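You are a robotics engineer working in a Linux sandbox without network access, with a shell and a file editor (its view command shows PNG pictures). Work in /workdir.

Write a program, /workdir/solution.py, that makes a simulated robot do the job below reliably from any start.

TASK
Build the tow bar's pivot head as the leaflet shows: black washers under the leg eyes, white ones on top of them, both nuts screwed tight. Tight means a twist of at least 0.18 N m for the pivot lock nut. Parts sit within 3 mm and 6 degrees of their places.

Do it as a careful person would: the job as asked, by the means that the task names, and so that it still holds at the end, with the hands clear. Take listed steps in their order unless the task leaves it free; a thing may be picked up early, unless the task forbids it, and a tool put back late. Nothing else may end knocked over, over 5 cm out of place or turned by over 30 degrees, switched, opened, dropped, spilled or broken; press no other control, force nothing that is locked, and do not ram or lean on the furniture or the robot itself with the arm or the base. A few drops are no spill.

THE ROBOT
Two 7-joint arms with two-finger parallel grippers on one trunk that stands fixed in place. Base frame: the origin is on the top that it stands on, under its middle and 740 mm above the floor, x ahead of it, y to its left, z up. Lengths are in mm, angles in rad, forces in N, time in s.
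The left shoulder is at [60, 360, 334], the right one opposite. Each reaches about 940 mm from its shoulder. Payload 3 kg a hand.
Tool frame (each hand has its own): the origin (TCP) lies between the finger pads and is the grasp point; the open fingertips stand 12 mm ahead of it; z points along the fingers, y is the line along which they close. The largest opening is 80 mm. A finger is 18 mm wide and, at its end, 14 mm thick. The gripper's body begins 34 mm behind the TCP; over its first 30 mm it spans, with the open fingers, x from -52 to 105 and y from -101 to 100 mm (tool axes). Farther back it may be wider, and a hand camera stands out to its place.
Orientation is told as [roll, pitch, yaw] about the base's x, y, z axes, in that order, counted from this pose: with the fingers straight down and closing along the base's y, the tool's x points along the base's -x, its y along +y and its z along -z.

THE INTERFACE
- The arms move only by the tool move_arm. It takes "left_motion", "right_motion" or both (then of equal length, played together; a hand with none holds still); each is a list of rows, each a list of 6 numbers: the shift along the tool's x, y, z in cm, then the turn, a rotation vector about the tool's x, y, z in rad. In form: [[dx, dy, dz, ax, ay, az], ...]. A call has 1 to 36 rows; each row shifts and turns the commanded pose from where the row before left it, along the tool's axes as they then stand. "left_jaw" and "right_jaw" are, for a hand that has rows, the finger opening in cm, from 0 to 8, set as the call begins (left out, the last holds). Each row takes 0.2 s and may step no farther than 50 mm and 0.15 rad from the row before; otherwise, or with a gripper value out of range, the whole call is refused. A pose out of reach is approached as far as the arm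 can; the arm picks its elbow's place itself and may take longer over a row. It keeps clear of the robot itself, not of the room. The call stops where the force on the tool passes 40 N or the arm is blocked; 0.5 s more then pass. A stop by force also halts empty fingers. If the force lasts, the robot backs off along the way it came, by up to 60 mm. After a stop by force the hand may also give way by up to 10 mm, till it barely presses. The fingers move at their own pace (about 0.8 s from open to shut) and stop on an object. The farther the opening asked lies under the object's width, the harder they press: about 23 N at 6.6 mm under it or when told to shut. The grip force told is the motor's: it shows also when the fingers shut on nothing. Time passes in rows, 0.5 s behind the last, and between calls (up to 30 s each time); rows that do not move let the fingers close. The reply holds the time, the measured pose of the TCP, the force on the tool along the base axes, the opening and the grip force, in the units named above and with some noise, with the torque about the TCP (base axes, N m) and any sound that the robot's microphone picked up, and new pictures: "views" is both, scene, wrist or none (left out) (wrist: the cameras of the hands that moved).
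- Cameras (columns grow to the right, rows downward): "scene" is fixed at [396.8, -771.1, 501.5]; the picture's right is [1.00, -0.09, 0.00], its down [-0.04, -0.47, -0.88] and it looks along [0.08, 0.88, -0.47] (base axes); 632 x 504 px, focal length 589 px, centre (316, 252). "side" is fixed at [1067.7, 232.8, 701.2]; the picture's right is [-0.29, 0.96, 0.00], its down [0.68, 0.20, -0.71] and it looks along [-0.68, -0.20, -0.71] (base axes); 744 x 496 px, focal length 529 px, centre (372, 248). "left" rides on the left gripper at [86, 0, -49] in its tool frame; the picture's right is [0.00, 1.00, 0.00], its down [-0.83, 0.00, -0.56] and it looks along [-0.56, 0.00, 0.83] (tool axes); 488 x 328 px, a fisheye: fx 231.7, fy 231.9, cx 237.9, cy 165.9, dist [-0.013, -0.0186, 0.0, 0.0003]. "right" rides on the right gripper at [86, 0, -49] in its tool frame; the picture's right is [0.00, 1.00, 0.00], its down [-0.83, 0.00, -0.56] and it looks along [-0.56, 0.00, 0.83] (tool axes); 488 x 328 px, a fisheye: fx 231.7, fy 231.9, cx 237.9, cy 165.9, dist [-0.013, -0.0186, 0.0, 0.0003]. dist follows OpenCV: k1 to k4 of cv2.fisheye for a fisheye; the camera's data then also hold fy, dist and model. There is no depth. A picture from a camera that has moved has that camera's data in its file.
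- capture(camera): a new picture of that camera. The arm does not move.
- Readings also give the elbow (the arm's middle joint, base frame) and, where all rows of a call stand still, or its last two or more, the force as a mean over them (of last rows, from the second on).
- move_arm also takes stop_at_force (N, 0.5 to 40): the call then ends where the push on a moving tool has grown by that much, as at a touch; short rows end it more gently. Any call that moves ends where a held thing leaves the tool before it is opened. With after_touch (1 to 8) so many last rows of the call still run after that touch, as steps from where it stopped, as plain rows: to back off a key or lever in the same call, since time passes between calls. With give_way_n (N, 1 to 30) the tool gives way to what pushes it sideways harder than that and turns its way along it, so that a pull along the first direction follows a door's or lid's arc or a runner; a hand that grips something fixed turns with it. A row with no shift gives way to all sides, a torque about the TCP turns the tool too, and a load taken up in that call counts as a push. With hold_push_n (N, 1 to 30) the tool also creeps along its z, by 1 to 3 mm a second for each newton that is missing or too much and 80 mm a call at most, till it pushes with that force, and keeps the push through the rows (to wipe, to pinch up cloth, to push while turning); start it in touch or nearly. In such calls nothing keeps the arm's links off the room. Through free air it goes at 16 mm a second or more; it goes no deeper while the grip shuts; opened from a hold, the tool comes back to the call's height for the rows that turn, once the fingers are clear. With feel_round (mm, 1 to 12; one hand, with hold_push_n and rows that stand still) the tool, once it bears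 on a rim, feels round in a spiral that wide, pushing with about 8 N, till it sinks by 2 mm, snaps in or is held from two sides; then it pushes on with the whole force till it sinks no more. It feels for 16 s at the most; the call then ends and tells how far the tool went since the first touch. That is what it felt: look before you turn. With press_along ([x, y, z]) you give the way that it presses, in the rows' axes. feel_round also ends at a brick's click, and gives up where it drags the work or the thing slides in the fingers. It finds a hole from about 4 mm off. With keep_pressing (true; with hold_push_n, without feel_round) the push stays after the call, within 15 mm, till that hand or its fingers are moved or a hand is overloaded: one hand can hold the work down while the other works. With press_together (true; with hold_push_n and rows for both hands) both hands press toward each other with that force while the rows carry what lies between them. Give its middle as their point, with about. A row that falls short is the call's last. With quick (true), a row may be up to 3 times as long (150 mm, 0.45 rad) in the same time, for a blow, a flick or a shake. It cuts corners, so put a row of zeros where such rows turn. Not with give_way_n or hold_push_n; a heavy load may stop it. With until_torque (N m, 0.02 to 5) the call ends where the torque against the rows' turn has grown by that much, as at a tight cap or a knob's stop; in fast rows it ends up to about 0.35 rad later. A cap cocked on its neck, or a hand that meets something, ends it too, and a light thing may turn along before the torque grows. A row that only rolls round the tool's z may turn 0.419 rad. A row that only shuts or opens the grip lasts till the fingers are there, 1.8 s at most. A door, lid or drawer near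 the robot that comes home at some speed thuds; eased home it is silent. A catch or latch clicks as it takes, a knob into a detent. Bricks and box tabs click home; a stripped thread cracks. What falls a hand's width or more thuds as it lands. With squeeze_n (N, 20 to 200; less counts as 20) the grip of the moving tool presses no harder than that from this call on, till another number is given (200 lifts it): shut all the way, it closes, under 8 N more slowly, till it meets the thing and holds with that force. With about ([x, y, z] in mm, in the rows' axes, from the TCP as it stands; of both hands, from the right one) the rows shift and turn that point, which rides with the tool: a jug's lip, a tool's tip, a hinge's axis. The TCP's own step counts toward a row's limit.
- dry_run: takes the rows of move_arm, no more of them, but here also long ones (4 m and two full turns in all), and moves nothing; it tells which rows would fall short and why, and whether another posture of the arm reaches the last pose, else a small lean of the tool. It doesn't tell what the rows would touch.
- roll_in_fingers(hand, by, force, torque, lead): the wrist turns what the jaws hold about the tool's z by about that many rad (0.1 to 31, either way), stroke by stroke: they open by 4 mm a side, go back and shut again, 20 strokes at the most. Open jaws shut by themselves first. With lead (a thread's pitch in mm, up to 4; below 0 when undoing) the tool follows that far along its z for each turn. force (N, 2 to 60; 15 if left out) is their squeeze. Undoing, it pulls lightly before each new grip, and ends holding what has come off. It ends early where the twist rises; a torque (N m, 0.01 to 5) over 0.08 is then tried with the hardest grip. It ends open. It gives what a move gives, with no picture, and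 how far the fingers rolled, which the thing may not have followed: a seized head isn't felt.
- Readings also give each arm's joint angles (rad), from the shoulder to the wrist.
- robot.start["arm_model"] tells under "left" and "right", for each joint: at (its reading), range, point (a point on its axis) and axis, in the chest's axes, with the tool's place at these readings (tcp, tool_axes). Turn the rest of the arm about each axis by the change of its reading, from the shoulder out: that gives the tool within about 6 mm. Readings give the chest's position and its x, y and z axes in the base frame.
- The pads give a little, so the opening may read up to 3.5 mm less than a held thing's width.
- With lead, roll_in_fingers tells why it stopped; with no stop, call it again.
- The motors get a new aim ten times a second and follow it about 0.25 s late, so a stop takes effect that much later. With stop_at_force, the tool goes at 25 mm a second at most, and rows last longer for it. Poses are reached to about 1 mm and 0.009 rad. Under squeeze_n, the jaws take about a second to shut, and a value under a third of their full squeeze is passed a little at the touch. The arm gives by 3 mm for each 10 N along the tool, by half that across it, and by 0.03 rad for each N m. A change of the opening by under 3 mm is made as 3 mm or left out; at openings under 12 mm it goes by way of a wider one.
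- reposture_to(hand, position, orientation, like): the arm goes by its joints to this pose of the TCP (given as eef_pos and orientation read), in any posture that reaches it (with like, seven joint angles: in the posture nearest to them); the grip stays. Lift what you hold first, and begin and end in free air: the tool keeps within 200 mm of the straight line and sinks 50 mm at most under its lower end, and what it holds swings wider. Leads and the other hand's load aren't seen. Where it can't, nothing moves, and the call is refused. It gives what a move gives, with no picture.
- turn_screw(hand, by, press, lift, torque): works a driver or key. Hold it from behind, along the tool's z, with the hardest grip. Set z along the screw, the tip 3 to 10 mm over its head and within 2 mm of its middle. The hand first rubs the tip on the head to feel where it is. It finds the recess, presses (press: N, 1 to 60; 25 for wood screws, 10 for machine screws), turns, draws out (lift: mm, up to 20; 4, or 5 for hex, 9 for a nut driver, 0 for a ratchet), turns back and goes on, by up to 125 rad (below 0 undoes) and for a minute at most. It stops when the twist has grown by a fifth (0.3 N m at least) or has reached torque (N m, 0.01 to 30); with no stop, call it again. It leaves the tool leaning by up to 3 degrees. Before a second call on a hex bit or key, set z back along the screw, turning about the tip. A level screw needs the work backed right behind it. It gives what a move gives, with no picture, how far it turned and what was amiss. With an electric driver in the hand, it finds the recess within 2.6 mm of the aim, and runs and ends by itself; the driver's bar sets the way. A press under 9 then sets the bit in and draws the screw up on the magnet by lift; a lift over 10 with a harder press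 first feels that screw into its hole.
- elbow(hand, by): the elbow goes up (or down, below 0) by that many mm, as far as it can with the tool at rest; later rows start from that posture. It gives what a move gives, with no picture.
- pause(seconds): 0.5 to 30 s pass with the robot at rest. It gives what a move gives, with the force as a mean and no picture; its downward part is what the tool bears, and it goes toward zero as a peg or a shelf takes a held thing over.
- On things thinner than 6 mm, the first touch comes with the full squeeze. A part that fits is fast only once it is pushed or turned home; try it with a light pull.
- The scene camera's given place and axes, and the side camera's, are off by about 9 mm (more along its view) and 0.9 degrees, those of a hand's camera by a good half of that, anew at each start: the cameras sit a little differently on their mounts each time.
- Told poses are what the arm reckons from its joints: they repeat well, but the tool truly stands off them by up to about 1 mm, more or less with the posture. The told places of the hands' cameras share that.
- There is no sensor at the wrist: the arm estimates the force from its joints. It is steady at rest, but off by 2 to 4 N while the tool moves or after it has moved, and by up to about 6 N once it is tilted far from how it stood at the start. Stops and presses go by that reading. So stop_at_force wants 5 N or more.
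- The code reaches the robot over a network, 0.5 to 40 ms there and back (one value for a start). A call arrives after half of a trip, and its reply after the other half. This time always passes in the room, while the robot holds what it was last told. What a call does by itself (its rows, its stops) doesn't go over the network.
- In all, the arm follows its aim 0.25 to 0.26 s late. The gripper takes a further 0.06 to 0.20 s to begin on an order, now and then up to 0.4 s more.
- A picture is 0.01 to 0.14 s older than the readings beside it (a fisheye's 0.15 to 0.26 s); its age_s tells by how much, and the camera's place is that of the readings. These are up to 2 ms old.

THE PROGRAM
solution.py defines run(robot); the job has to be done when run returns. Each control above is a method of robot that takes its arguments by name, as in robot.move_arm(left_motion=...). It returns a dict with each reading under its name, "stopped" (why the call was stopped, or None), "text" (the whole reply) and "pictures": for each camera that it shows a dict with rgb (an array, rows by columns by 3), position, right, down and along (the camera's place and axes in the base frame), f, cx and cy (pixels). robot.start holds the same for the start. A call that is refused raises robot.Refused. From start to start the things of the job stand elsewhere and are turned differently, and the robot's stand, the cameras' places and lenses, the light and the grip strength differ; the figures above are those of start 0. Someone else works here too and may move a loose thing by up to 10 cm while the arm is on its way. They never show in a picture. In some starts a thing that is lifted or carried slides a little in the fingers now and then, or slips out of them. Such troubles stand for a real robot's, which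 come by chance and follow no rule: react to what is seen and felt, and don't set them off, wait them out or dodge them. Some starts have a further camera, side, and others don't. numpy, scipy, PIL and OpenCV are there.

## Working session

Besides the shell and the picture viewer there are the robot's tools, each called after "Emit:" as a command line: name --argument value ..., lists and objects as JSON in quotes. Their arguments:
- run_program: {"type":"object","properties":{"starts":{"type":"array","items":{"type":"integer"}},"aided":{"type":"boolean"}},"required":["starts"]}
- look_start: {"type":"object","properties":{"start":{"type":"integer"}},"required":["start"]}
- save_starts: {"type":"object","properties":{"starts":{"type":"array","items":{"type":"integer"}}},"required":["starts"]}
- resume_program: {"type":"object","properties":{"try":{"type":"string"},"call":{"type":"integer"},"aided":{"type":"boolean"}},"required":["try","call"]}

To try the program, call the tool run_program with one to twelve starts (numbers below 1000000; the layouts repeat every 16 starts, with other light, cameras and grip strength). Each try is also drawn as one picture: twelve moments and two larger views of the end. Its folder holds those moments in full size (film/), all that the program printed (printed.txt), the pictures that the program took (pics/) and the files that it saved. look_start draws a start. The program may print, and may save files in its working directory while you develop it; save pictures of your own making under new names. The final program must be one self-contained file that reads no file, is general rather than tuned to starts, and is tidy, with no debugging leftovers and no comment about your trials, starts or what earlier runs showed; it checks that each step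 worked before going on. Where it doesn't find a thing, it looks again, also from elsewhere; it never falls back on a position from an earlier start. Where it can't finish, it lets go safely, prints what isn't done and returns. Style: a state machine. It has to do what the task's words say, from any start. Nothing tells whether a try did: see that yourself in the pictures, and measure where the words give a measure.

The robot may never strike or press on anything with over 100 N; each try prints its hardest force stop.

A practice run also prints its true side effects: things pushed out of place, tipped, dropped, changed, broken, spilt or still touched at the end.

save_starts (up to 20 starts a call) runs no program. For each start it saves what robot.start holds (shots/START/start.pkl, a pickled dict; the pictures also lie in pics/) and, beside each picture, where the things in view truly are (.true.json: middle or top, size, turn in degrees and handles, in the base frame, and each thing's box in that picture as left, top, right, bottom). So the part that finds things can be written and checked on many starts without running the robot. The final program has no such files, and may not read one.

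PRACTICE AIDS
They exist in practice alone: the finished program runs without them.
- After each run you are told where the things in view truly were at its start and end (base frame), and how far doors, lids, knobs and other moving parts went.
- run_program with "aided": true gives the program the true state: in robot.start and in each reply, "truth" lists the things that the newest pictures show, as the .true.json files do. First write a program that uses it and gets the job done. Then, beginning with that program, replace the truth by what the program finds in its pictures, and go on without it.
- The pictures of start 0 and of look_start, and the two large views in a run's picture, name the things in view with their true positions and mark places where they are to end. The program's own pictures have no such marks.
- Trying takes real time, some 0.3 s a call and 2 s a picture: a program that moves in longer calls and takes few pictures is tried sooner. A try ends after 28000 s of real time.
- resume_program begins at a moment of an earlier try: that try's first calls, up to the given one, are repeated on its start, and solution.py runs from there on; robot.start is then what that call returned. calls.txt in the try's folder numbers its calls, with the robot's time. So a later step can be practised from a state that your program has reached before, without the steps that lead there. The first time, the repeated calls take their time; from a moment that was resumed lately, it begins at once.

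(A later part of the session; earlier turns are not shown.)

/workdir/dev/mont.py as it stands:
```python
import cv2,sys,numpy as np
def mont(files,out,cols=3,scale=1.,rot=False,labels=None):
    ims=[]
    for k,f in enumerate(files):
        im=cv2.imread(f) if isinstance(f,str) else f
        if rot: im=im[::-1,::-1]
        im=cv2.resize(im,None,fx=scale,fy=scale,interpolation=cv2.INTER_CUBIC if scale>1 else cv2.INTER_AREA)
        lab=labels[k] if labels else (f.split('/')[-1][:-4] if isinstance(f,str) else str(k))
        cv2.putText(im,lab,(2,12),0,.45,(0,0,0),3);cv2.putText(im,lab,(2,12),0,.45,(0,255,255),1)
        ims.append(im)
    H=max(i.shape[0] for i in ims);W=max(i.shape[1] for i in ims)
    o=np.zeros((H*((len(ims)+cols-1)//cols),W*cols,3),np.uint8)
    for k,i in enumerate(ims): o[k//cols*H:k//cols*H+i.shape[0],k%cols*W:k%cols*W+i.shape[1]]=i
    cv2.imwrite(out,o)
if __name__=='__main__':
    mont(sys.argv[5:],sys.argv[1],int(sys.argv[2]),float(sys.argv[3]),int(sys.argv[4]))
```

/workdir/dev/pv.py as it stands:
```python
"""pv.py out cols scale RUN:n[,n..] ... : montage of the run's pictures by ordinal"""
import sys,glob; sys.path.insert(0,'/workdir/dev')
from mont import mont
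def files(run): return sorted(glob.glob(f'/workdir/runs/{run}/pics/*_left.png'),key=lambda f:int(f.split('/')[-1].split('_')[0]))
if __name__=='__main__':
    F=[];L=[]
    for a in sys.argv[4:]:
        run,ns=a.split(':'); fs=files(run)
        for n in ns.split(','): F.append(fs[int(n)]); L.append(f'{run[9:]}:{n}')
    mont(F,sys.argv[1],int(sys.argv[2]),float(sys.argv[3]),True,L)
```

Emit:
run_program --starts '[135,144,147,149,136,137,138,142,143,145,146,150]'

```text
start 135: the program ran to its end; ended at 1190 s after 822 calls; force stops 0; side effects: none; picture: runs/053_start135/film.png
truly, at the start (base frame, mm): tow bar yoke middle [386.0, 12.0, 37.0], turned 51.0 degrees; pivot bushing middle [118.0, -117.0, 20.0], turned 42.0 degrees; black thrust washer middle [267.0, -259.0, 15.0], turned 42.0 degrees; leg eye middle [614.0, 110.0, 16.0], turned 45.0 degrees; white thrust washer middle [216.0, -203.0, 15.0], turned 42.0 degrees; pivot bolt washer middle [529.0, -148.0, 2.0], turned 38.0 degrees; pivot bushing middle [206.0, -36.0, 20.0], turned 42.0 degrees; black thrust washer middle [333.0, -198.0, 15.0], turned 42.0 degrees; leg eye middle [668.0, 164.0, 16.0], turned 45.0 degrees; white thrust washer middle [283.0, -142.0, 15.0], turned 42.0 degrees; pivot bolt washer middle [337.0, -122.0, 12.0], turned 111.0 degrees; leg bumper middle [162.0, -77.0, 18.0], turned 42.0 degrees; yoke top plate middle [569.0, 251.0, 17.0], turned 45.0 degrees; pivot lock nut middle [749.0, 176.0, 12.0], turned 45.0 degrees; pivot lock nut middle [696.0, 229.0, 12.0], turned 45.0 degrees; brown bullet plug middle [546.0, 443.0, 7.0], turned -135.0 degrees
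truly, at the end (base frame, mm): tow bar yoke middle [386.0, 12.0, 37.0], turned 51.0 degrees; pivot bushing middle [408.0, -66.0, 27.0], turned -176.0 degrees; black thrust washer middle [408.0, -66.0, 14.0], turned 168.0 degrees; leg eye middle [427.0, -95.0, 27.0], turned 34.0 degrees; white thrust washer middle [467.0, 5.0, 41.0], turned -56.0 degrees; pivot bolt washer middle [467.0, 6.0, 52.0], turned 61.0 degrees; pivot bushing middle [467.0, 6.0, 27.0], turned -83.0 degrees; black thrust washer middle [466.0, 6.0, 14.0], turned -57.0 degrees; leg eye middle [499.0, -8.0, 27.0], turned 68.0 degrees; white thrust washer middle [408.0, -66.0, 41.0], turned 139.0 degrees; pivot bolt washer middle [408.0, -65.0, 52.0], turned -109.0 degrees; leg bumper middle [437.0, -30.0, 26.0], turned 78.0 degrees; yoke top plate middle [437.0, -30.0, 47.0], turned 50.0 degrees; pivot lock nut middle [408.0, -66.0, 62.0], turned 176.0 degrees; pivot lock nut middle [466.0, 6.0, 62.0], turned -121.0 degrees; pivot washer tray middle [236.0, -158.0, 7.0], turned 42.0 degrees
The pivot head is built and both nuts are tight.

start 144: the program ran to its end; ended at 1037 s after 675 calls; force stops 0; side effects: none; picture: runs/053_start144/film.png
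truly, at the start (base frame, mm): tow bar yoke middle [396.0, 43.0, 37.0], turned 45.0 degrees; pivot bushing middle [134.0, -148.0, 20.0], turned 45.0 degrees; black thrust washer middle [290.0, -283.0, 15.0], turned 45.0 degrees; leg eye middle [614.0, 110.0, 16.0], turned 45.0 degrees; white thrust washer middle [237.0, -230.0, 15.0], turned 45.0 degrees; pivot bolt washer middle [388.0, -278.0, 2.0], turned 96.0 degrees; pivot bushing middle [219.0, -64.0, 20.0], turned 45.0 degrees; black thrust washer middle [354.0, -219.0, 15.0], turned 45.0 degrees; leg eye middle [668.0, 164.0, 16.0], turned 45.0 degrees; white thrust washer middle [301.0, -166.0, 15.0], turned 45.0 degrees; pivot bolt washer middle [304.0, -35.0, 2.0], turned -50.0 degrees; leg bumper middle [177.0, -106.0, 18.0], turned 45.0 degrees; yoke top plate middle [569.0, 251.0, 17.0], turned 45.0 degrees; pivot lock nut middle [749.0, 176.0, 12.0], turned 45.0 degrees; pivot lock nut middle [696.0, 229.0, 12.0], turned 45.0 degrees; brown bullet plug middle [546.0, 443.0, 7.0], turned -135.0 degrees
truly, at the end (base frame, mm): tow bar yoke middle [396.0, 43.0, 37.0], turned 45.0 degrees; pivot bushing middle [410.0, -36.0, 28.0], turned -103.0 degrees; black thrust washer middle [475.0, 29.0, 14.0], turned -76.0 degrees; leg eye middle [426.0, -67.0, 27.0], turned 28.0 degrees; white thrust washer middle [475.0, 29.0, 41.0], turned -58.0 degrees; pivot bolt washer middle [410.0, -36.0, 52.0], turned 3.0 degrees; pivot bushing middle [475.0, 29.0, 27.0], turned -89.0 degrees; black thrust washer middle [410.0, -37.0, 14.0], turned 165.0 degrees; leg eye middle [506.0, 12.0, 27.0], turned 62.0 degrees; white thrust washer middle [410.0, -37.0, 41.0], turned 166.0 degrees; pivot bolt washer middle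 [476.0, 28.0, 52.0], turned 130.0 degrees; leg bumper middle [443.0, -4.0, 26.0], turned 90.0 degrees; yoke top plate middle [442.0, -4.0, 47.0], turned 45.0 degrees; pivot lock nut middle [410.0, -37.0, 62.0], turned 176.0 degrees; pivot lock nut middle [475.0, 28.0, 62.0], turned -126.0 degrees; pivot leg tray middle [629.0, 191.0, 7.0], turned 45.0 degrees
The pivot head is built and both nuts are tight.

start 147: the program ran to its end; ended at 1064 s after 702 calls; force stops 0; side effects: none; picture: runs/053_start147/film.png
truly, at the start (base frame, mm): tow bar yoke middle [396.0, 18.0, 37.0], turned 40.0 degrees; pivot bushing middle [134.0, -148.0, 20.0], turned 45.0 degrees; black thrust washer middle [290.0, -283.0, 15.0], turned 45.0 degrees; leg eye middle [614.0, 110.0, 16.0], turned 45.0 degrees; white thrust washer middle [237.0, -230.0, 15.0], turned 45.0 degrees; pivot bolt washer middle [360.0, -316.0, 2.0], turned -1.0 degrees; pivot bushing middle [219.0, -64.0, 20.0], turned 45.0 degrees; black thrust washer middle [354.0, -219.0, 15.0], turned 45.0 degrees; leg eye middle [668.0, 164.0, 16.0], turned 45.0 degrees; white thrust washer middle [301.0, -166.0, 15.0], turned 45.0 degrees; pivot bolt washer middle [332.0, -101.0, 9.0], turned -36.0 degrees; leg bumper middle [177.0, -106.0, 18.0], turned 45.0 degrees; yoke top plate middle [569.0, 251.0, 17.0], turned 45.0 degrees; pivot lock nut middle [749.0, 176.0, 12.0], turned 45.0 degrees; pivot lock nut middle [696.0, 229.0, 12.0], turned 45.0 degrees; brown bullet plug middle [546.0, 443.0, 7.0], turned -135.0 degrees
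truly, at the end (base frame, mm): tow bar yoke middle [396.0, 18.0, 37.0], turned 40.0 degrees; pivot bushing middle [473.0, -4.0, 27.0], turned -84.0 degrees; black thrust washer middle [473.0, -4.0, 14.0], turned -81.0 degrees; leg eye middle [416.0, -95.0, 27.0], turned 22.0 degrees; white thrust washer middle [474.0, -4.0, 41.0], turned -64.0 degrees; pivot bolt washer middle [402.0, -63.0, 52.0], turned -114.0 degrees; pivot bushing middle [403.0, -62.0, 28.0], turned -138.0 degrees; black thrust washer middle [404.0, -63.0, 14.0], turned 160.0 degrees; leg eye middle [502.0, -23.0, 27.0], turned 56.0 degrees; white thrust washer middle [403.0, -63.0, 41.0], turned 143.0 degrees; pivot bolt washer middle [474.0, -4.0, 52.0], turned 124.0 degrees; leg bumper middle [438.0, -33.0, 26.0], turned 85.0 degrees; yoke top plate middle [438.0, -33.0, 47.0], turned 39.0 degrees; pivot lock nut middle [403.0, -63.0, 62.0], turned -129.0 degrees; pivot lock nut middle [474.0, -4.0, 62.0], turned -130.0 degrees; pivot washer tray middle [255.0, -184.0, 7.0], turned 45.0 degrees
The pivot head is built and both nuts are tight.

start 149: the program ran to its end; ended at 1221 s after 1146 calls; force stops 0; side effects: none; picture: runs/053_start149/film.png
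truly, at the start (base frame, mm): tow bar yoke middle [350.0, -13.0, 37.0], turned 44.0 degrees; pivot bushing middle [103.0, -196.0, 20.0], turned 46.0 degrees; black thrust washer middle [262.0, -327.0, 15.0], turned 46.0 degrees; leg eye middle [579.0, 75.0, 16.0], turned 45.0 degrees; white thrust washer middle [207.0, -275.0, 15.0], turned 46.0 degrees; pivot bolt washer middle [458.0, -199.0, 2.0], turned -39.0 degrees; pivot bushing middle [185.0, -109.0, 20.0], turned 46.0 degrees; black thrust washer middle [324.0, -261.0, 15.0], turned 46.0 degrees; leg eye middle [633.0, 128.0, 16.0], turned 45.0 degrees; white thrust washer middle [269.0, -210.0, 15.0], turned 46.0 degrees; pivot bolt washer middle [250.0, -153.0, 6.0], turned -17.0 degrees; leg bumper middle [144.0, -153.0, 18.0], turned 46.0 degrees; yoke top plate middle [534.0, 216.0, 17.0], turned 45.0 degrees; pivot lock nut middle [713.0, 141.0, 12.0], turned 45.0 degrees; pivot lock nut middle [660.0, 194.0, 12.0], turned 45.0 degrees; pivot leg tray middle [594.0, 156.0, 7.0], turned 45.0 degrees
truly, at the end (base frame, mm): tow bar yoke middle [350.0, -12.0, 37.0], turned 44.0 degrees; pivot bushing middle [363.0, -91.0, 27.0], turned -130.0 degrees; black thrust washer middle [363.0, -91.0, 14.0], turned 136.0 degrees; leg eye middle [377.0, -123.0, 27.0], turned 25.0 degrees; white thrust washer middle [429.0, -28.0, 41.0], turned 15.0 degrees; pivot bolt washer middle [363.0, -91.0, 52.0], turned -178.0 degrees; pivot bushing middle [429.0, -27.0, 27.0], turned -90.0 degrees; black thrust washer middle [428.0, -27.0, 14.0], turned -64.0 degrees; leg eye middle [459.0, -45.0, 27.0], turned 60.0 degrees; white thrust washer middle [363.0, -92.0, 41.0], turned 166.0 degrees; pivot bolt washer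 middle [429.0, -27.0, 52.0], turned 175.0 degrees; leg bumper middle [396.0, -59.0, 26.0], turned 90.0 degrees; yoke top plate middle [395.0, -60.0, 47.0], turned 43.0 degrees; pivot lock nut middle [363.0, -91.0, 62.0], turned -127.0 degrees; pivot lock nut middle [429.0, -28.0, 62.0], turned -130.0 degrees; pivot washer tray middle [225.0, -230.0, 7.0], turned 46.0 degrees
The pivot head is built and both nuts are tight.

start 136: the program ran to its end; ended at 1102 s after 709 calls; force stops 1, the hardest at 40 N; side effects: none; picture: runs/053_start136/film.png
truly, at the start (base frame, mm): tow bar yoke middle [389.0, 14.0, 37.0], turned 48.0 degrees; pivot bushing middle [135.0, -142.0, 20.0], turned 45.0 degrees; black thrust washer middle [290.0, -278.0, 15.0], turned 45.0 degrees; leg eye middle [614.0, 110.0, 16.0], turned 45.0 degrees; white thrust washer middle [237.0, -224.0, 15.0], turned 45.0 degrees; pivot bolt washer middle [47.0, -156.0, 2.0], turned -36.0 degrees; pivot bushing middle [221.0, -58.0, 20.0], turned 45.0 degrees; black thrust washer middle [354.0, -214.0, 15.0], turned 45.0 degrees; leg eye middle [668.0, 164.0, 16.0], turned 45.0 degrees; white thrust washer middle [301.0, -161.0, 15.0], turned 45.0 degrees; pivot bolt washer middle [235.0, 86.0, 2.0], turned 166.0 degrees; leg bumper middle [178.0, -100.0, 18.0], turned 45.0 degrees; yoke top plate middle [569.0, 251.0, 17.0], turned 45.0 degrees; pivot lock nut middle [749.0, 176.0, 12.0], turned 45.0 degrees; pivot lock nut middle [696.0, 229.0, 12.0], turned 45.0 degrees; brown bullet plug middle [546.0, 443.0, 7.0], turned -135.0 degrees
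truly, at the end (base frame, mm): tow bar yoke middle [388.0, 15.0, 37.0], turned 48.0 degrees; pivot bushing middle [406.0, -64.0, 27.0], turned -130.0 degrees; black thrust washer middle [468.0, 4.0, 14.0], turned -74.0 degrees; leg eye middle [424.0, -94.0, 27.0], turned 30.0 degrees; white thrust washer middle [407.0, -64.0, 41.0], turned 169.0 degrees; pivot bolt washer middle [406.0, -64.0, 52.0], turned -111.0 degrees; pivot bushing middle [468.0, 4.0, 27.0], turned -76.0 degrees; black thrust washer middle [407.0, -64.0, 14.0], turned 169.0 degrees; leg eye middle [500.0, -9.0, 27.0], turned 66.0 degrees; white thrust washer middle [469.0, 4.0, 41.0], turned -58.0 degrees; pivot bolt washer middle [468.0, 4.0, 52.0], turned -148.0 degrees; leg bumper middle [438.0, -30.0, 26.0], turned 109.0 degrees; yoke top plate middle [437.0, -30.0, 47.0], turned 48.0 degrees; pivot lock nut middle [407.0, -64.0, 62.0], turned 174.0 degrees; pivot lock nut middle [469.0, 4.0, 62.0], turned -125.0 degrees; pivot washer tray middle [255.0, -178.0, 7.0], turned 45.0 degrees
The pivot head is built and both nuts are tight.

start 137: the program ran to its end; ended at 1121 s after 929 calls; force stops 0; side effects: none; picture: runs/053_start137/film.png
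truly, at the start (base frame, mm): tow bar yoke middle [339.0, -24.0, 37.0], turned 44.0 degrees; pivot bushing middle [108.0, -201.0, 20.0], turned 47.0 degrees; black thrust washer middle [268.0, -330.0, 15.0], turned 47.0 degrees; leg eye middle [579.0, 75.0, 16.0], turned 45.0 degrees; white thrust washer middle [213.0, -279.0, 15.0], turned 47.0 degrees; pivot bolt washer middle [493.0, -175.0, 2.0], turned -87.0 degrees; pivot bushing middle [189.0, -113.0, 20.0], turned 47.0 degrees; black thrust washer middle [330.0, -263.0, 15.0], turned 47.0 degrees; leg eye middle [633.0, 128.0, 16.0], turned 45.0 degrees; white thrust washer middle [274.0, -213.0, 15.0], turned 47.0 degrees; pivot bolt washer middle [410.0, -200.0, 2.0], turned 82.0 degrees; leg bumper middle [148.0, -157.0, 18.0], turned 47.0 degrees; yoke top plate middle [534.0, 216.0, 17.0], turned 45.0 degrees; pivot lock nut middle [713.0, 141.0, 12.0], turned 45.0 degrees; pivot lock nut middle [660.0, 194.0, 12.0], turned 45.0 degrees; pivot leg tray middle [594.0, 156.0, 7.0], turned 45.0 degrees
truly, at the end (base frame, mm): tow bar yoke middle [338.0, -23.0, 37.0], turned 45.0 degrees; pivot bushing middle [352.0, -103.0, 27.0], turned 178.0 degrees; black thrust washer middle [352.0, -103.0, 14.0], turned 138.0 degrees; leg eye middle [368.0, -133.0, 27.0], turned 28.0 degrees; white thrust washer middle [352.0, -103.0, 41.0], turned -178.0 degrees; pivot bolt washer middle [352.0, -103.0, 52.0], turned -179.0 degrees; pivot bushing middle [417.0, -38.0, 27.0], turned -89.0 degrees; black thrust washer middle [417.0, -38.0, 14.0], turned -60.0 degrees; leg eye middle [448.0, -55.0, 27.0], turned 61.0 degrees; white thrust washer middle [418.0, -38.0, 41.0], turned -59.0 degrees; pivot bolt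 washer middle [418.0, -39.0, 52.0], turned 65.0 degrees; leg bumper middle [385.0, -70.0, 26.0], turned 91.0 degrees; yoke top plate middle [384.0, -70.0, 47.0], turned 44.0 degrees; pivot lock nut middle [352.0, -103.0, 62.0], turned 173.0 degrees; pivot lock nut middle [418.0, -38.0, 62.0], turned -128.0 degrees; pivot washer tray middle [229.0, -232.0, 7.0], turned 47.0 degrees
The pivot head is built and both nuts are tight.

start 138: the program ran to its end; ended at 1259 s after 1456 calls; force stops 0; side effects: none; picture: runs/053_start138/film.png
truly, at the start (base frame, mm): tow bar yoke middle [350.0, -18.0, 37.0], turned 43.0 degrees; pivot bushing middle [116.0, -194.0, 20.0], turned 38.0 degrees; black thrust washer middle [254.0, -346.0, 15.0], turned 38.0 degrees; leg eye middle [579.0, 75.0, 16.0], turned 45.0 degrees; white thrust washer middle [208.0, -287.0, 15.0], turned 38.0 degrees; pivot bolt washer middle [216.0, -352.0, 6.0], turned -171.0 degrees; pivot bushing middle [211.0, -120.0, 20.0], turned 38.0 degrees; black thrust washer middle [325.0, -291.0, 15.0], turned 38.0 degrees; leg eye middle [632.0, 128.0, 16.0], turned 45.0 degrees; white thrust washer middle [279.0, -232.0, 15.0], turned 38.0 degrees; pivot bolt washer middle [207.0, 35.0, 2.0], turned -114.0 degrees; leg bumper middle [163.0, -157.0, 18.0], turned 38.0 degrees; yoke top plate middle [534.0, 216.0, 17.0], turned 45.0 degrees; pivot lock nut middle [713.0, 141.0, 12.0], turned 45.0 degrees; pivot lock nut middle [660.0, 194.0, 12.0], turned 45.0 degrees; pivot leg tray middle [594.0, 156.0, 7.0], turned 45.0 degrees
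truly, at the end (base frame, mm): tow bar yoke middle [349.0, -17.0, 37.0], turned 42.0 degrees; pivot bushing middle [359.0, -97.0, 27.0], turned 175.0 degrees; black thrust washer middle [359.0, -97.0, 14.0], turned 95.0 degrees; leg eye middle [374.0, -128.0, 27.0], turned 25.0 degrees; white thrust washer middle [359.0, -97.0, 41.0], turned 81.0 degrees; pivot bolt washer middle [428.0, -36.0, 52.0], turned 32.0 degrees; pivot bushing middle [428.0, -36.0, 27.0], turned -97.0 degrees; black thrust washer middle [427.0, -36.0, 14.0], turned -71.0 degrees; leg eye middle [458.0, -54.0, 27.0], turned 59.0 degrees; white thrust washer middle [428.0, -36.0, 41.0], turned -59.0 degrees; pivot bolt washer middle [359.0, -97.0, 52.0], turned -43.0 degrees; leg bumper middle [394.0, -67.0, 26.0], turned 80.0 degrees; yoke top plate middle [394.0, -66.0, 47.0], turned 41.0 degrees; pivot lock nut middle [359.0, -97.0, 62.0], turned -129.0 degrees; pivot lock nut middle [428.0, -36.0, 62.0], turned -131.0 degrees; pivot washer tray middle [231.0, -244.0, 7.0], turned 38.0 degrees
The pivot head is built and both nuts are tight.

start 142: the program ran to its end; ended at 1151 s after 800 calls; force stops 0; side effects: none; picture: runs/053_start142/film.png
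truly, at the start (base frame, mm): tow bar yoke middle [396.0, 43.0, 37.0], turned 45.0 degrees; pivot bushing middle [134.0, -148.0, 20.0], turned 45.0 degrees; black thrust washer middle [290.0, -283.0, 15.0], turned 45.0 degrees; leg eye middle [614.0, 110.0, 16.0], turned 45.0 degrees; white thrust washer middle [237.0, -230.0, 15.0], turned 45.0 degrees; pivot bolt washer middle [71.0, -120.0, 2.0], turned -63.0 degrees; pivot bushing middle [219.0, -64.0, 20.0], turned 45.0 degrees; black thrust washer middle [354.0, -219.0, 15.0], turned 45.0 degrees; leg eye middle [668.0, 164.0, 16.0], turned 45.0 degrees; white thrust washer middle [301.0, -166.0, 15.0], turned 45.0 degrees; pivot bolt washer middle [453.0, -149.0, 2.0], turned -83.0 degrees; leg bumper middle [177.0, -106.0, 18.0], turned 45.0 degrees; yoke top plate middle [569.0, 251.0, 17.0], turned 45.0 degrees; pivot lock nut middle [749.0, 176.0, 12.0], turned 45.0 degrees; pivot lock nut middle [696.0, 229.0, 12.0], turned 45.0 degrees; pivot leg tray middle [629.0, 191.0, 7.0], turned 45.0 degrees
truly, at the end (base frame, mm): tow bar yoke middle [395.0, 43.0, 37.0], turned 45.0 degrees; pivot bushing middle [409.0, -36.0, 28.0], turned 177.0 degrees; black thrust washer middle [474.0, 28.0, 14.0], turned -60.0 degrees; leg eye middle [425.0, -67.0, 27.0], turned 27.0 degrees; white thrust washer middle [475.0, 28.0, 41.0], turned -60.0 degrees; pivot bolt washer middle [410.0, -36.0, 52.0], turned -4.0 degrees; pivot bushing middle [474.0, 28.0, 28.0], turned -87.0 degrees; black thrust washer middle [409.0, -37.0, 14.0], turned 165.0 degrees; leg eye middle [505.0, 13.0, 27.0], turned 64.0 degrees; white thrust washer middle [409.0, -37.0, 41.0], turned 167.0 degrees; pivot bolt washer middle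 [475.0, 29.0, 52.0], turned 140.0 degrees; leg bumper middle [442.0, -4.0, 26.0], turned 74.0 degrees; yoke top plate middle [442.0, -4.0, 47.0], turned 44.0 degrees; pivot lock nut middle [475.0, 28.0, 62.0], turned 177.0 degrees; pivot lock nut middle [409.0, -36.0, 62.0], turned -124.0 degrees; pivot leg tray middle [629.0, 191.0, 7.0], turned 45.0 degrees
The pivot head is built and both nuts are tight.

start 143: the program ran to its end; ended at 1100 s after 1200 calls; force stops 0; side effects: none; picture: runs/053_start143/film.png
truly, at the start (base frame, mm): tow bar yoke middle [396.0, 43.0, 37.0], turned 45.0 degrees; pivot bushing middle [134.0, -148.0, 20.0], turned 45.0 degrees; black thrust washer middle [290.0, -283.0, 15.0], turned 45.0 degrees; leg eye middle [614.0, 110.0, 16.0], turned 45.0 degrees; white thrust washer middle [237.0, -230.0, 15.0], turned 45.0 degrees; pivot bolt washer middle [239.0, -394.0, 2.0], turned 160.0 degrees; pivot bushing middle [219.0, -64.0, 20.0], turned 45.0 degrees; black thrust washer middle [354.0, -219.0, 15.0], turned 45.0 degrees; leg eye middle [668.0, 164.0, 16.0], turned 45.0 degrees; white thrust washer middle [301.0, -166.0, 15.0], turned 45.0 degrees; pivot bolt washer middle [463.0, -145.0, 2.0], turned 140.0 degrees; leg bumper middle [177.0, -106.0, 18.0], turned 45.0 degrees; yoke top plate middle [569.0, 251.0, 17.0], turned 45.0 degrees; pivot lock nut middle [749.0, 176.0, 12.0], turned 45.0 degrees; pivot lock nut middle [696.0, 229.0, 12.0], turned 45.0 degrees; pivot leg tray middle [629.0, 191.0, 7.0], turned 45.0 degrees
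truly, at the end (base frame, mm): tow bar yoke middle [394.0, 43.0, 37.0], turned 44.0 degrees; pivot bushing middle [407.0, -37.0, 27.0], turned 176.0 degrees; black thrust washer middle [473.0, 27.0, 14.0], turned -78.0 degrees; leg eye middle [422.0, -68.0, 27.0], turned 27.0 degrees; white thrust washer middle [407.0, -37.0, 41.0], turned 164.0 degrees; pivot bolt washer middle [407.0, -36.0, 52.0], turned -105.0 degrees; pivot bushing middle [473.0, 27.0, 27.0], turned -87.0 degrees; black thrust washer middle [407.0, -37.0, 14.0], turned 165.0 degrees; leg eye middle [504.0, 12.0, 27.0], turned 63.0 degrees; white thrust washer middle [474.0, 27.0, 41.0], turned -61.0 degrees; pivot bolt washer middle [473.0, 27.0, 52.0], turned 69.0 degrees; leg bumper middle [440.0, -5.0, 26.0], turned 74.0 degrees; yoke top plate middle [441.0, -4.0, 47.0], turned 44.0 degrees; pivot lock nut middle [407.0, -37.0, 62.0], turned -127.0 degrees; pivot lock nut middle [473.0, 27.0, 62.0], turned -126.0 degrees; pivot leg tray middle [629.0, 191.0, 7.0], turned 45.0 degrees
The pivot head is built and both nuts are tight.

start 145: the program ran to its end; ended at 1159 s after 774 calls; force stops 1, the hardest at 40 N; side effects: none; picture: runs/053_start145/film.png
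truly, at the start (base frame, mm): tow bar yoke middle [392.0, 5.0, 37.0], turned 42.0 degrees; pivot bushing middle [113.0, -125.0, 20.0], turned 42.0 degrees; black thrust washer middle [263.0, -266.0, 15.0], turned 42.0 degrees; leg eye middle [614.0, 110.0, 16.0], turned 45.0 degrees; white thrust washer middle [212.0, -211.0, 15.0], turned 42.0 degrees; pivot bushing middle [202.0, -44.0, 20.0], turned 42.0 degrees; black thrust washer middle [329.0, -205.0, 15.0], turned 42.0 degrees; leg eye middle [668.0, 164.0, 16.0], turned 45.0 degrees; white thrust washer middle [279.0, -150.0, 15.0], turned 42.0 degrees; pivot bolt washer middle [492.0, -138.0, 2.0], turned -130.0 degrees; leg bumper middle [158.0, -84.0, 18.0], turned 42.0 degrees; yoke top plate middle [569.0, 251.0, 17.0], turned 45.0 degrees; pivot lock nut middle [749.0, 176.0, 12.0], turned 45.0 degrees; pivot lock nut middle [696.0, 229.0, 12.0], turned 45.0 degrees; pivot leg tray middle [629.0, 191.0, 7.0], turned 45.0 degrees; brown bullet plug middle [546.0, 443.0, 7.0], turned -135.0 degrees
truly, at the end (base frame, mm): tow bar yoke middle [390.0, 6.0, 37.0], turned 41.0 degrees; pivot bushing middle [399.0, -75.0, 27.0], turned 175.0 degrees; black thrust washer middle [400.0, -75.0, 14.0], turned 146.0 degrees; leg eye middle [414.0, -106.0, 27.0], turned 24.0 degrees; white thrust washer middle [399.0, -75.0, 41.0], turned 158.0 degrees; pivot bolt washer middle [399.0, -74.0, 52.0], turned 162.0 degrees; pivot bushing middle [469.0, -15.0, 27.0], turned -93.0 degrees; black thrust washer middle [469.0, -14.0, 14.0], turned -65.0 degrees; leg eye middle [498.0, -34.0, 27.0], turned 55.0 degrees; white thrust washer middle [470.0, -15.0, 41.0], turned -68.0 degrees; pivot bolt washer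 middle [469.0, -14.0, 52.0], turned -74.0 degrees; leg bumper middle [433.0, -45.0, 26.0], turned 69.0 degrees; yoke top plate middle [434.0, -44.0, 47.0], turned 40.0 degrees; pivot lock nut middle [399.0, -75.0, 62.0], turned -131.0 degrees; pivot lock nut middle [468.0, -15.0, 62.0], turned -131.0 degrees; pivot washer tray middle [232.0, -166.0, 7.0], turned 42.0 degrees
The pivot head is built and both nuts are tight.

start 146: the program ran to its end; ended at 1086 s after 691 calls; force stops 0; side effects: none; picture: runs/053_start146/film.png
truly, at the start (base frame, mm): tow bar yoke middle [411.0, 9.0, 37.0], turned 47.0 degrees; pivot bushing middle [149.0, -166.0, 20.0], turned 45.0 degrees; black thrust washer middle [305.0, -300.0, 15.0], turned 45.0 degrees; leg eye middle [614.0, 110.0, 16.0], turned 45.0 degrees; white thrust washer middle [252.0, -247.0, 15.0], turned 45.0 degrees; pivot bolt washer middle [380.0, -301.0, 10.0], turned -160.0 degrees; pivot bushing middle [234.0, -81.0, 20.0], turned 45.0 degrees; black thrust washer middle [369.0, -236.0, 15.0], turned 45.0 degrees; leg eye middle [668.0, 164.0, 16.0], turned 45.0 degrees; white thrust washer middle [316.0, -183.0, 15.0], turned 45.0 degrees; pivot bolt washer middle [465.0, -145.0, 2.0], turned -162.0 degrees; leg bumper middle [192.0, -123.0, 18.0], turned 45.0 degrees; yoke top plate middle [569.0, 251.0, 17.0], turned 45.0 degrees; pivot lock nut middle [749.0, 176.0, 12.0], turned 45.0 degrees; pivot lock nut middle [696.0, 229.0, 12.0], turned 45.0 degrees; pivot leg tray middle [629.0, 191.0, 7.0], turned 45.0 degrees
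truly, at the end (base frame, mm): tow bar yoke middle [411.0, 9.0, 37.0], turned 47.0 degrees; pivot bushing middle [428.0, -70.0, 28.0], turned -102.0 degrees; black thrust washer middle [428.0, -70.0, 14.0], turned 167.0 degrees; leg eye middle [444.0, -101.0, 27.0], turned 28.0 degrees; white thrust washer middle [428.0, -71.0, 41.0], turned -73.0 degrees; pivot bolt washer middle [427.0, -70.0, 52.0], turned -34.0 degrees; pivot bushing middle [490.0, -3.0, 27.0], turned -87.0 degrees; black thrust washer middle [490.0, -3.0, 14.0], turned -75.0 degrees; leg eye middle [521.0, -18.0, 27.0], turned 63.0 degrees; white thrust washer middle [491.0, -3.0, 41.0], turned -44.0 degrees; pivot bolt washer middle [491.0, -3.0, 52.0], turned 84.0 degrees; leg bumper middle [459.0, -37.0, 26.0], turned 77.0 degrees; yoke top plate middle [459.0, -36.0, 47.0], turned 47.0 degrees; pivot lock nut middle [491.0, -3.0, 62.0], turned -122.0 degrees; pivot lock nut middle [428.0, -70.0, 62.0], turned 178.0 degrees; pivot washer tray middle [270.0, -201.0, 7.0], turned 45.0 degrees
The pivot head is built and both nuts are tight.

start 150: the program ran to its end; ended at 1815 s after 7485 calls; force stops 2, the hardest at 40 N; side effects: none; picture: runs/053_start150/film.png
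truly, at the start (base frame, mm): tow bar yoke middle [374.0, 8.0, 37.0], turned 48.0 degrees; pivot bushing middle [134.0, -148.0, 20.0], turned 45.0 degrees; black thrust washer middle [290.0, -283.0, 15.0], turned 45.0 degrees; leg eye middle [614.0, 110.0, 16.0], turned 45.0 degrees; white thrust washer middle [237.0, -230.0, 15.0], turned 45.0 degrees; pivot bolt washer middle [142.0, -276.0, 2.0], turned 73.0 degrees; pivot bushing middle [219.0, -64.0, 20.0], turned 45.0 degrees; black thrust washer middle [354.0, -219.0, 15.0], turned 45.0 degrees; leg eye middle [668.0, 164.0, 16.0], turned 45.0 degrees; white thrust washer middle [301.0, -166.0, 15.0], turned 45.0 degrees; pivot bolt washer middle [231.0, 68.0, 2.0], turned -83.0 degrees; leg bumper middle [177.0, -106.0, 18.0], turned 45.0 degrees; yoke top plate middle [569.0, 251.0, 17.0], turned 45.0 degrees; pivot lock nut middle [749.0, 176.0, 12.0], turned 45.0 degrees; pivot lock nut middle [696.0, 229.0, 12.0], turned 45.0 degrees; pivot leg tray middle [629.0, 191.0, 7.0], turned 45.0 degrees
truly, at the end (base frame, mm): tow bar yoke middle [375.0, 8.0, 37.0], turned 48.0 degrees; pivot bushing middle [393.0, -70.0, 28.0], turned -100.0 degrees; black thrust washer middle [393.0, -70.0, 14.0], turned 139.0 degrees; leg eye middle [411.0, -100.0, 27.0], turned 31.0 degrees; white thrust washer middle [455.0, -2.0, 41.0], turned -74.0 degrees; pivot bolt washer middle [94.0, -245.0, 2.0], turned 0.0 degrees; pivot bushing middle [454.0, -2.0, 28.0], turned -84.0 degrees; black thrust washer middle [454.0, -2.0, 14.0], turned -58.0 degrees; leg eye middle [485.0, -16.0, 27.0], turned 66.0 degrees; white thrust washer middle [393.0, -71.0, 41.0], turned 170.0 degrees; pivot bolt washer middle [454.0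, -2.0, 53.0], turned -43.0 degrees; leg bumper middle [424.0, -36.0, 26.0], turned 78.0 degrees; yoke top plate middle [423.0, -36.0, 47.0], turned 48.0 degrees; pivot lock nut middle [749.0, 176.0, 12.0], turned 45.0 degrees; pivot lock nut middle [696.0, 229.0, 12.0], turned 45.0 degrees; pivot leg tray middle [629.0, 191.0, 7.0], turned 45.0 degrees
Stopped: could not make out a bolt washer. Not done: bolt washer, lock nut, lock nut
```

```bash
cd /workdir; grep -n -E "^(GRASP|HOOK|NUDGE|RECOVER|SET_DOWN|SURVEY|GIVE|SEARCH) 11|  (touch|shut|nudged|above|down|gripped|recover)|!!|SHORT" runs/053_start150/log.txt | awk -F: -v s=$(grep -n "CHOOSE 11" runs/053_start150/log.txt | head -1 | cut -d: -f1) '$1>=s' | cut -c1-200 | head -90; ls -la --time-style=full-iso runs/053_*/log.txt | cut -c30-
```

```text
238:GRASP 11 t=627 #409
239:HOOK 11 t=627 #439
240:NUDGE 11 t=638 #659
242:  !! 1441 move_arm stopped in row 26 (left hand): the arm was blocked (upper arm on something outside); the commanded pose is now the measured one
243:  !! 1441 the left upper arm leant on something, up to 29 N [212.7 -127.8 118.1] [384.0 318.0 323.9]
244:  nudged [141.8 -228.5 21.6] 5.00 -38 [-22.4 38.8 0.0] [-21.7 39.2 -3.6] [1.7 -2.4 5.1]
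245:SEARCH 11 t=698 #1452
251:GRASP 11 t=724 #1477
252:  above [126.5 -235.4 12.2] 30.00 -45 moved [0.3 0.1 0.0 0.0 0.0 0.0] 0.88 pic93
253:  down [0.3 -0.4 5.2] True [0.6 0.0 4.3]
254:  gripped 0.00 14.50 [10.7 0.5 -14.5 -30.0 0.0 -44.8]
255:RECOVER 11 t=738 #1542
256:  recover [127.2 -235.7 17.8] 0.00 hardest press of base, trunk or arm so far: 57 N
257:SEARCH 11 t=742 #1544
263:GRASP 11 t=766 #1577
264:  above [127.1 -235.9 12.2] 45.00 -45 moved [0.3 -0.2 0.0 0.0 0.0 0.0] 0.90 pic98
265:  down [0.5 -0.4 4.7] True [0.3 -1.4 3.6]
266:  gripped 0.00 18.70 [10.6 0.3 -13.9 -44.8 0.0 -45.2]
267:RECOVER 11 t=790 #1655
268:  recover [127.6 -236.3 17.3] 0.00 hardest press of base, trunk or arm so far: 57 N
269:SEARCH 11 t=793 #1657
275:GRASP 11 t=817 #1675
276:HOOK 11 t=817 #1725
277:  touch [110.1 -228.9 15.3] 20.00 -42 29.60 [0.7 0.1 -0.4] [0.0 -1.3 1.6]
278:  shut [0.7 0.0 -0.2] [-0.2 -1.6 2.5] 5.40
279:SET_DOWN 11 t=846 #1845
280:  !! 1847 move_arm stopped in row 4 (left hand): the held thing left the tool; the commanded pose is now the measured one
281:RECOVER 11 t=847 #1847
282:  recover [115.0 -224.5 100.9] 0.00 hardest press of base, trunk or arm so far: 57 N stopped in row 4 (left hand): the held thing left the tool; the commanded pose is now the measured one
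283:SEARCH 11 t=851 #1849
289:GRASP 11 t=874 #1869
290:HOOK 11 t=874 #1888
291:NUDGE 11 t=874 #1888
350:SURVEY 11 t=1006 #2695
355:GRASP 11 t=1041 #2719
356:HOOK 11 t=1041 #2739
357:NUDGE 11 t=1052 #2883
400:SURVEY 11 t=1170 #3677
405:GRASP 11 t=1206 #3701
406:HOOK 11 t=1206 #3718
407:NUDGE 11 t=1217 #3862
450:SURVEY 11 t=1335 #4656
455:GRASP 11 t=1373 #4680
456:HOOK 11 t=1373 #4700
457:NUDGE 11 t=1373 #4700
504:SURVEY 11 t=1500 #5501
509:GRASP 11 t=1540 #5525
510:HOOK 11 t=1540 #5545
511:NUDGE 11 t=1550 #5689
570:SURVEY 11 t=1695 #6515
575:GRASP 11 t=1730 #6539
576:HOOK 11 t=1730 #6559
577:NUDGE 11 t=1741 #6704
6 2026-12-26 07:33:54.216527635 +0000 runs/053_start135/log.txt
7 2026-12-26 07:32:04.444523623 +0000 runs/053_start136/log.txt
7 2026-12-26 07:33:01.928525724 +0000 runs/053_start137/log.txt
1 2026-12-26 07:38:44.932538260 +0000 runs/053_start138/log.txt
6 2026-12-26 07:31:53.484523222 +0000 runs/053_start142/log.txt
7 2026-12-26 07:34:03.820527986 +0000 runs/053_start143/log.txt
2 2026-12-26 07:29:07.228517146 +0000 runs/053_start144/log.txt
5 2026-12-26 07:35:22.372530857 +0000 runs/053_start145/log.txt
8 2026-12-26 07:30:50.180520909 +0000 runs/053_start146/log.txt
2 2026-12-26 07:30:10.904519473 +0000 runs/053_start147/log.txt
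5 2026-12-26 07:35:58.736532186 +0000 runs/053_start149/log.txt
4 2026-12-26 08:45:59.708685728 +0000 runs/053_start150/log.txt
```

```bash
cd /workdir; for r in 046_start102 046_start118 050_start134; do echo == $r; grep -n -E "^(GRASP|HOOK|NUDGE|RECOVER|SET_DOWN|SURVEY|GIVE|SEARCH) 1[01]|  (touch|shut|nudged|above|down|gripped|recover|set down)|!!|SHORT" runs/$r/log.txt | awk -F: -v s=$(grep -n "CHOOSE 10" runs/$r/log.txt | head -1 | cut -d: -f1) -v e=$(grep -n "CHOOSE 12" runs/$r/log.txt | head -1 | cut -d: -f1) '$1>=s && $1<=e' | cut -c1-160 | head -30; done; sed -n 232,250p runs/053_start150/log.txt | cut -c1-200; python3 dev/pv.py tmp/m.png 3 1.0 053_start150:86,87,88,92,93,104
```

```text
== 046_start102
191:GRASP 10 t=513 #329
192:  above [230.7 67.2 9.5] -225.00 0 moved [0.4 -0.2 0.0 0.0 0.0 0.0] 0.91 pic79
193:  down [-0.3 -0.7 2.6] True [-1.3 0.7 1.7]
194:  gripped 28.70 18.00 [0.4 -0.7 -12.3 -135.2 0.1 -0.7]
209:GRASP 11 t=559 #367
210:HOOK 11 t=559 #394
211:NUDGE 11 t=574 #623
212:  nudged [189.5 -280.8 21.6] -280.00 -38 [-22.4 38.8 0.0] [-22.5 38.3 -2.9] [-1.9 -0.5 2.2]
213:SEARCH 11 t=611 #645
219:GRASP 11 t=644 #669
220:  above [122.1 -237.3 12.2] -300.00 -45 moved [-0.0 0.0 0.0 0.0 0.0 0.0] 0.90 pic89
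222:  !! 760 move_arm stopped in row 1 (left hand): the arm was blocked (upper arm on something outside); the commanded pose is now the measured one
223:  !! 760 the left upper arm leant on something, up to 35 N [122.1 -237.4 40.3] [370.0 263.0 295.8]
224:  down [0.0 -0.2 28.1] True [-1.7 1.0 2.1]
229:GRASP 11 t=679 #779
230:  above [122.1 -237.1 12.2] -300.00 -45 moved [-0.2 -0.2 0.0 0.0 0.0 0.0] 0.88 pic92
231:  down [0.2 0.1 2.4] False [-1.8 0.7 8.4]
232:  gripped 28.00 18.10 [9.0 0.2 -12.8 -59.9 -0.1 -45.1]
233:SET_DOWN 11 t=708 #886
236:  set down [399.9 145.9 0.0] [402.0 147.3 15.5] 45.00 -45.09 True
241:GRASP 11 t=740 #899
242:  above [400.6 145.1 9.5] -105.00 0 moved [-0.1 0.3 0.0 0.0 0.0 0.0] 0.95 pic96
243:  down [0.2 -0.1 2.7] True [-0.6 2.3 2.5]
244:  gripped 28.60 19.10 [-0.2 -0.3 -12.2 104.9 0.0 0.0]
== 046_start118
205:GRASP 10 t=541 #352
206:  above [230.8 67.6 9.5] -225.00 0 moved [-0.2 -0.5 0.0 0.0 0.0 0.0] 0.94 pic83
207:  down [1.0 -0.8 3.2] True [1.8 0.0 3.2]
208:  gripped 28.80 19.00 [0.8 0.4 -12.5 -134.6 0.2 -0.1]
223:GRASP 11 t=589 #392
224:HOOK 11 t=589 #419
225:NUDGE 11 t=604 #650
227:  !! 663 left hand out of reach, approached as far as the arm can: row 34 (row 34: the arm would meet the robot's body; short by 38.0 mm and 0.0 rad) [188.3
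228:SHORT [-0.4 0.3 117.9] 0.00 {}
229:  !! 667 left hand out of reach, approached as far as the arm can: row 19 (row 19: the arm would meet the robot's body; short by 38.0 mm and 0.0 rad) [140.2
230:SHORT [-0.2 -1.0 117.8] 0.01 {}
231:  nudged [144.6 -223.3 21.6] 5.00 -38 [-22.4 38.8 0.0] [-22.6 39.0 -0.7] [3.9 -3.5 3.4]
232:SEARCH 11 t=654 #683
238:GRASP 11 t=674 #708
239:HOOK 11 t=674 #793
240:  touch [110.0 -222.8 15.4] 25.00 -35 29.90 [0.1 0.0 -0.0] [1.5 -0.2 3.8]
241:  shut [1.0 -0.1 -0.1] [0.4 -1.5 5.9] 5.20
242:SET_DOWN 11 t=699 #803
245:  set down [399.1 145.9 0.0] [394.9 157.0 15.3] 25.00 -35.01 True
250:GRASP 11 t=719 #814
251:  above [400.3 142.9 9.5] -105.00 0 moved [-0.0 0.0 0.0 0.0 0.0 0.0] 0.94 pic96
252:  down [0.8 0.1 2.9] True [1.2 -1.5 1.6]
253:  gripped 29.00 17.40 [0.5 -0.8 -12.4 104.8 0.0 -0.2]
== 050_start134
195:GRASP 10 t=541 #331
196:  above [227.8 72.9 11.3] -225.00 14 moved [-0.1 -0.0 0.0 0.0 0.0 0.0] 0.86 pic79
197:  !! 339 move_arm stopped in row 8 (left hand): the force on the tool passed its limit at 40 N (the readings are from after the stop); the commanded pose is
198:  down [-0.3 -0.9 2.9] True [-0.2 1.8 0.0]
199:  gripped 28.60 17.70 [-8.5 -0.7 -12.6 -134.9 0.0 14.0]
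200:SET_DOWN 10 t=557 #342
203:  set down [400.6 147.5 0.0] [396.6 148.2 14.4] -195.00 13.98 True
208:GRASP 10 t=574 #353
209:  above [402.9 148.0 9.5] -150.00 0 moved [-0.4 0.2 0.0 0.0 0.0 0.0] 0.98 pic83
210:  down [-0.4 -0.4 3.0] True [-1.7 1.1 2.4]
211:  gripped 28.70 17.40 [-0.5 0.1 -12.5 150.2 0.1 0.0]
228:GRASP 11 t=622 #396
229:HOOK 11 t=622 #431
230:NUDGE 11 t=636 #666
231:  nudged [190.4 -279.6 21.6] -280.00 -38 [-22.4 38.8 0.0] [-21.6 37.7 -0.8] [-2.0 -1.1 5.8]
232:SEARCH 11 t=673 #700
238:GRASP 11 t=706 #727
239:  above [124.5 -237.6 12.2] -300.00 -45 moved [0.8 0.3 0.0 0.0 0.0 0.0] 1.00 pic93
240:  down [-0.9 -0.0 3.4] True [-2.7 1.9 0.0]
241:  gripped 28.10 17.20 [10.2 -0.5 -13.3 -59.8 -0.2 -44.9]
242:SET_DOWN 11 t=733 #823
243:  !! 826 move_arm stopped in row 31 (left hand): the held thing left the tool; the commanded pose is now the measured one
244:  !! 826 heard: thud
245:RECOVER 11 t=748 #826
246:  recover [423.4 81.0 200.6] 3.70 heard: thud stopped in row 31 (left hand): the held thing left the tool; the commanded pose is now the measured one
247:SEARCH 11 t=752 #828
253:GRASP 11 t=760 #837
254:  above [441.1 83.9 9.5] -120.00 0 moved [-0.6 -0.4 0.0 0.0 0.0 0.0] 0.97 pic98
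255:  down [0.2 -0.6 3.2] True [-0.2 1.3 -1.2]
256:  gripped 28.60 17.70 [4.5 -0.4 -12.7 120.3 0.2 0.2]
  leg [-1.3 0.6 -0.6 -0.6 -0.5 2.1] 1.22
  seated [-0.2 -0.1 0.2 0.0 -0.7 -0.2] 1.13 True
CHOOSE 11 t=621 #395
bolt washer [(0.6, 143, -278), (0.58, 143, -278), (0.46, 142, -279)]
INSPECT 11 t=621 #395
  lt washer [141.9 -277.4 -0.8 0.0] 1.88 leaning [141.7 -277.6 -1.1 0.0 -2.3 0.3] 1.89 pic88
GRASP 11 t=627 #409
HOOK 11 t=627 #439
NUDGE 11 t=638 #659
  key hardest press of base, trunk or arm so far 57 N
  !! 1441 move_arm stopped in row 26 (left hand): the arm was blocked (upper arm on something outside); the commanded pose is now the measured one
  !! 1441 the left upper arm leant on something, up to 29 N [212.7 -127.8 118.1] [384.0 318.0 323.9]
  nudged [141.8 -228.5 21.6] 5.00 -38 [-22.4 38.8 0.0] [-21.7 39.2 -3.6] [1.7 -2.4 5.1]
SEARCH 11 t=698 #1452
  looked about pic90
CHOOSE 11 t=709 #1457
bolt washer [(0.75, 124, -236), (0.59, 125, -236), (0.35, 704, 226)]
INSPECT 11 t=709 #1457
  lt washer [124.4 -236.7 -0.1 0.0] 1.79 leaning [124.4 -236.7 -0.2 0.0 -1.4 -2.5] 1.82 pic92
```

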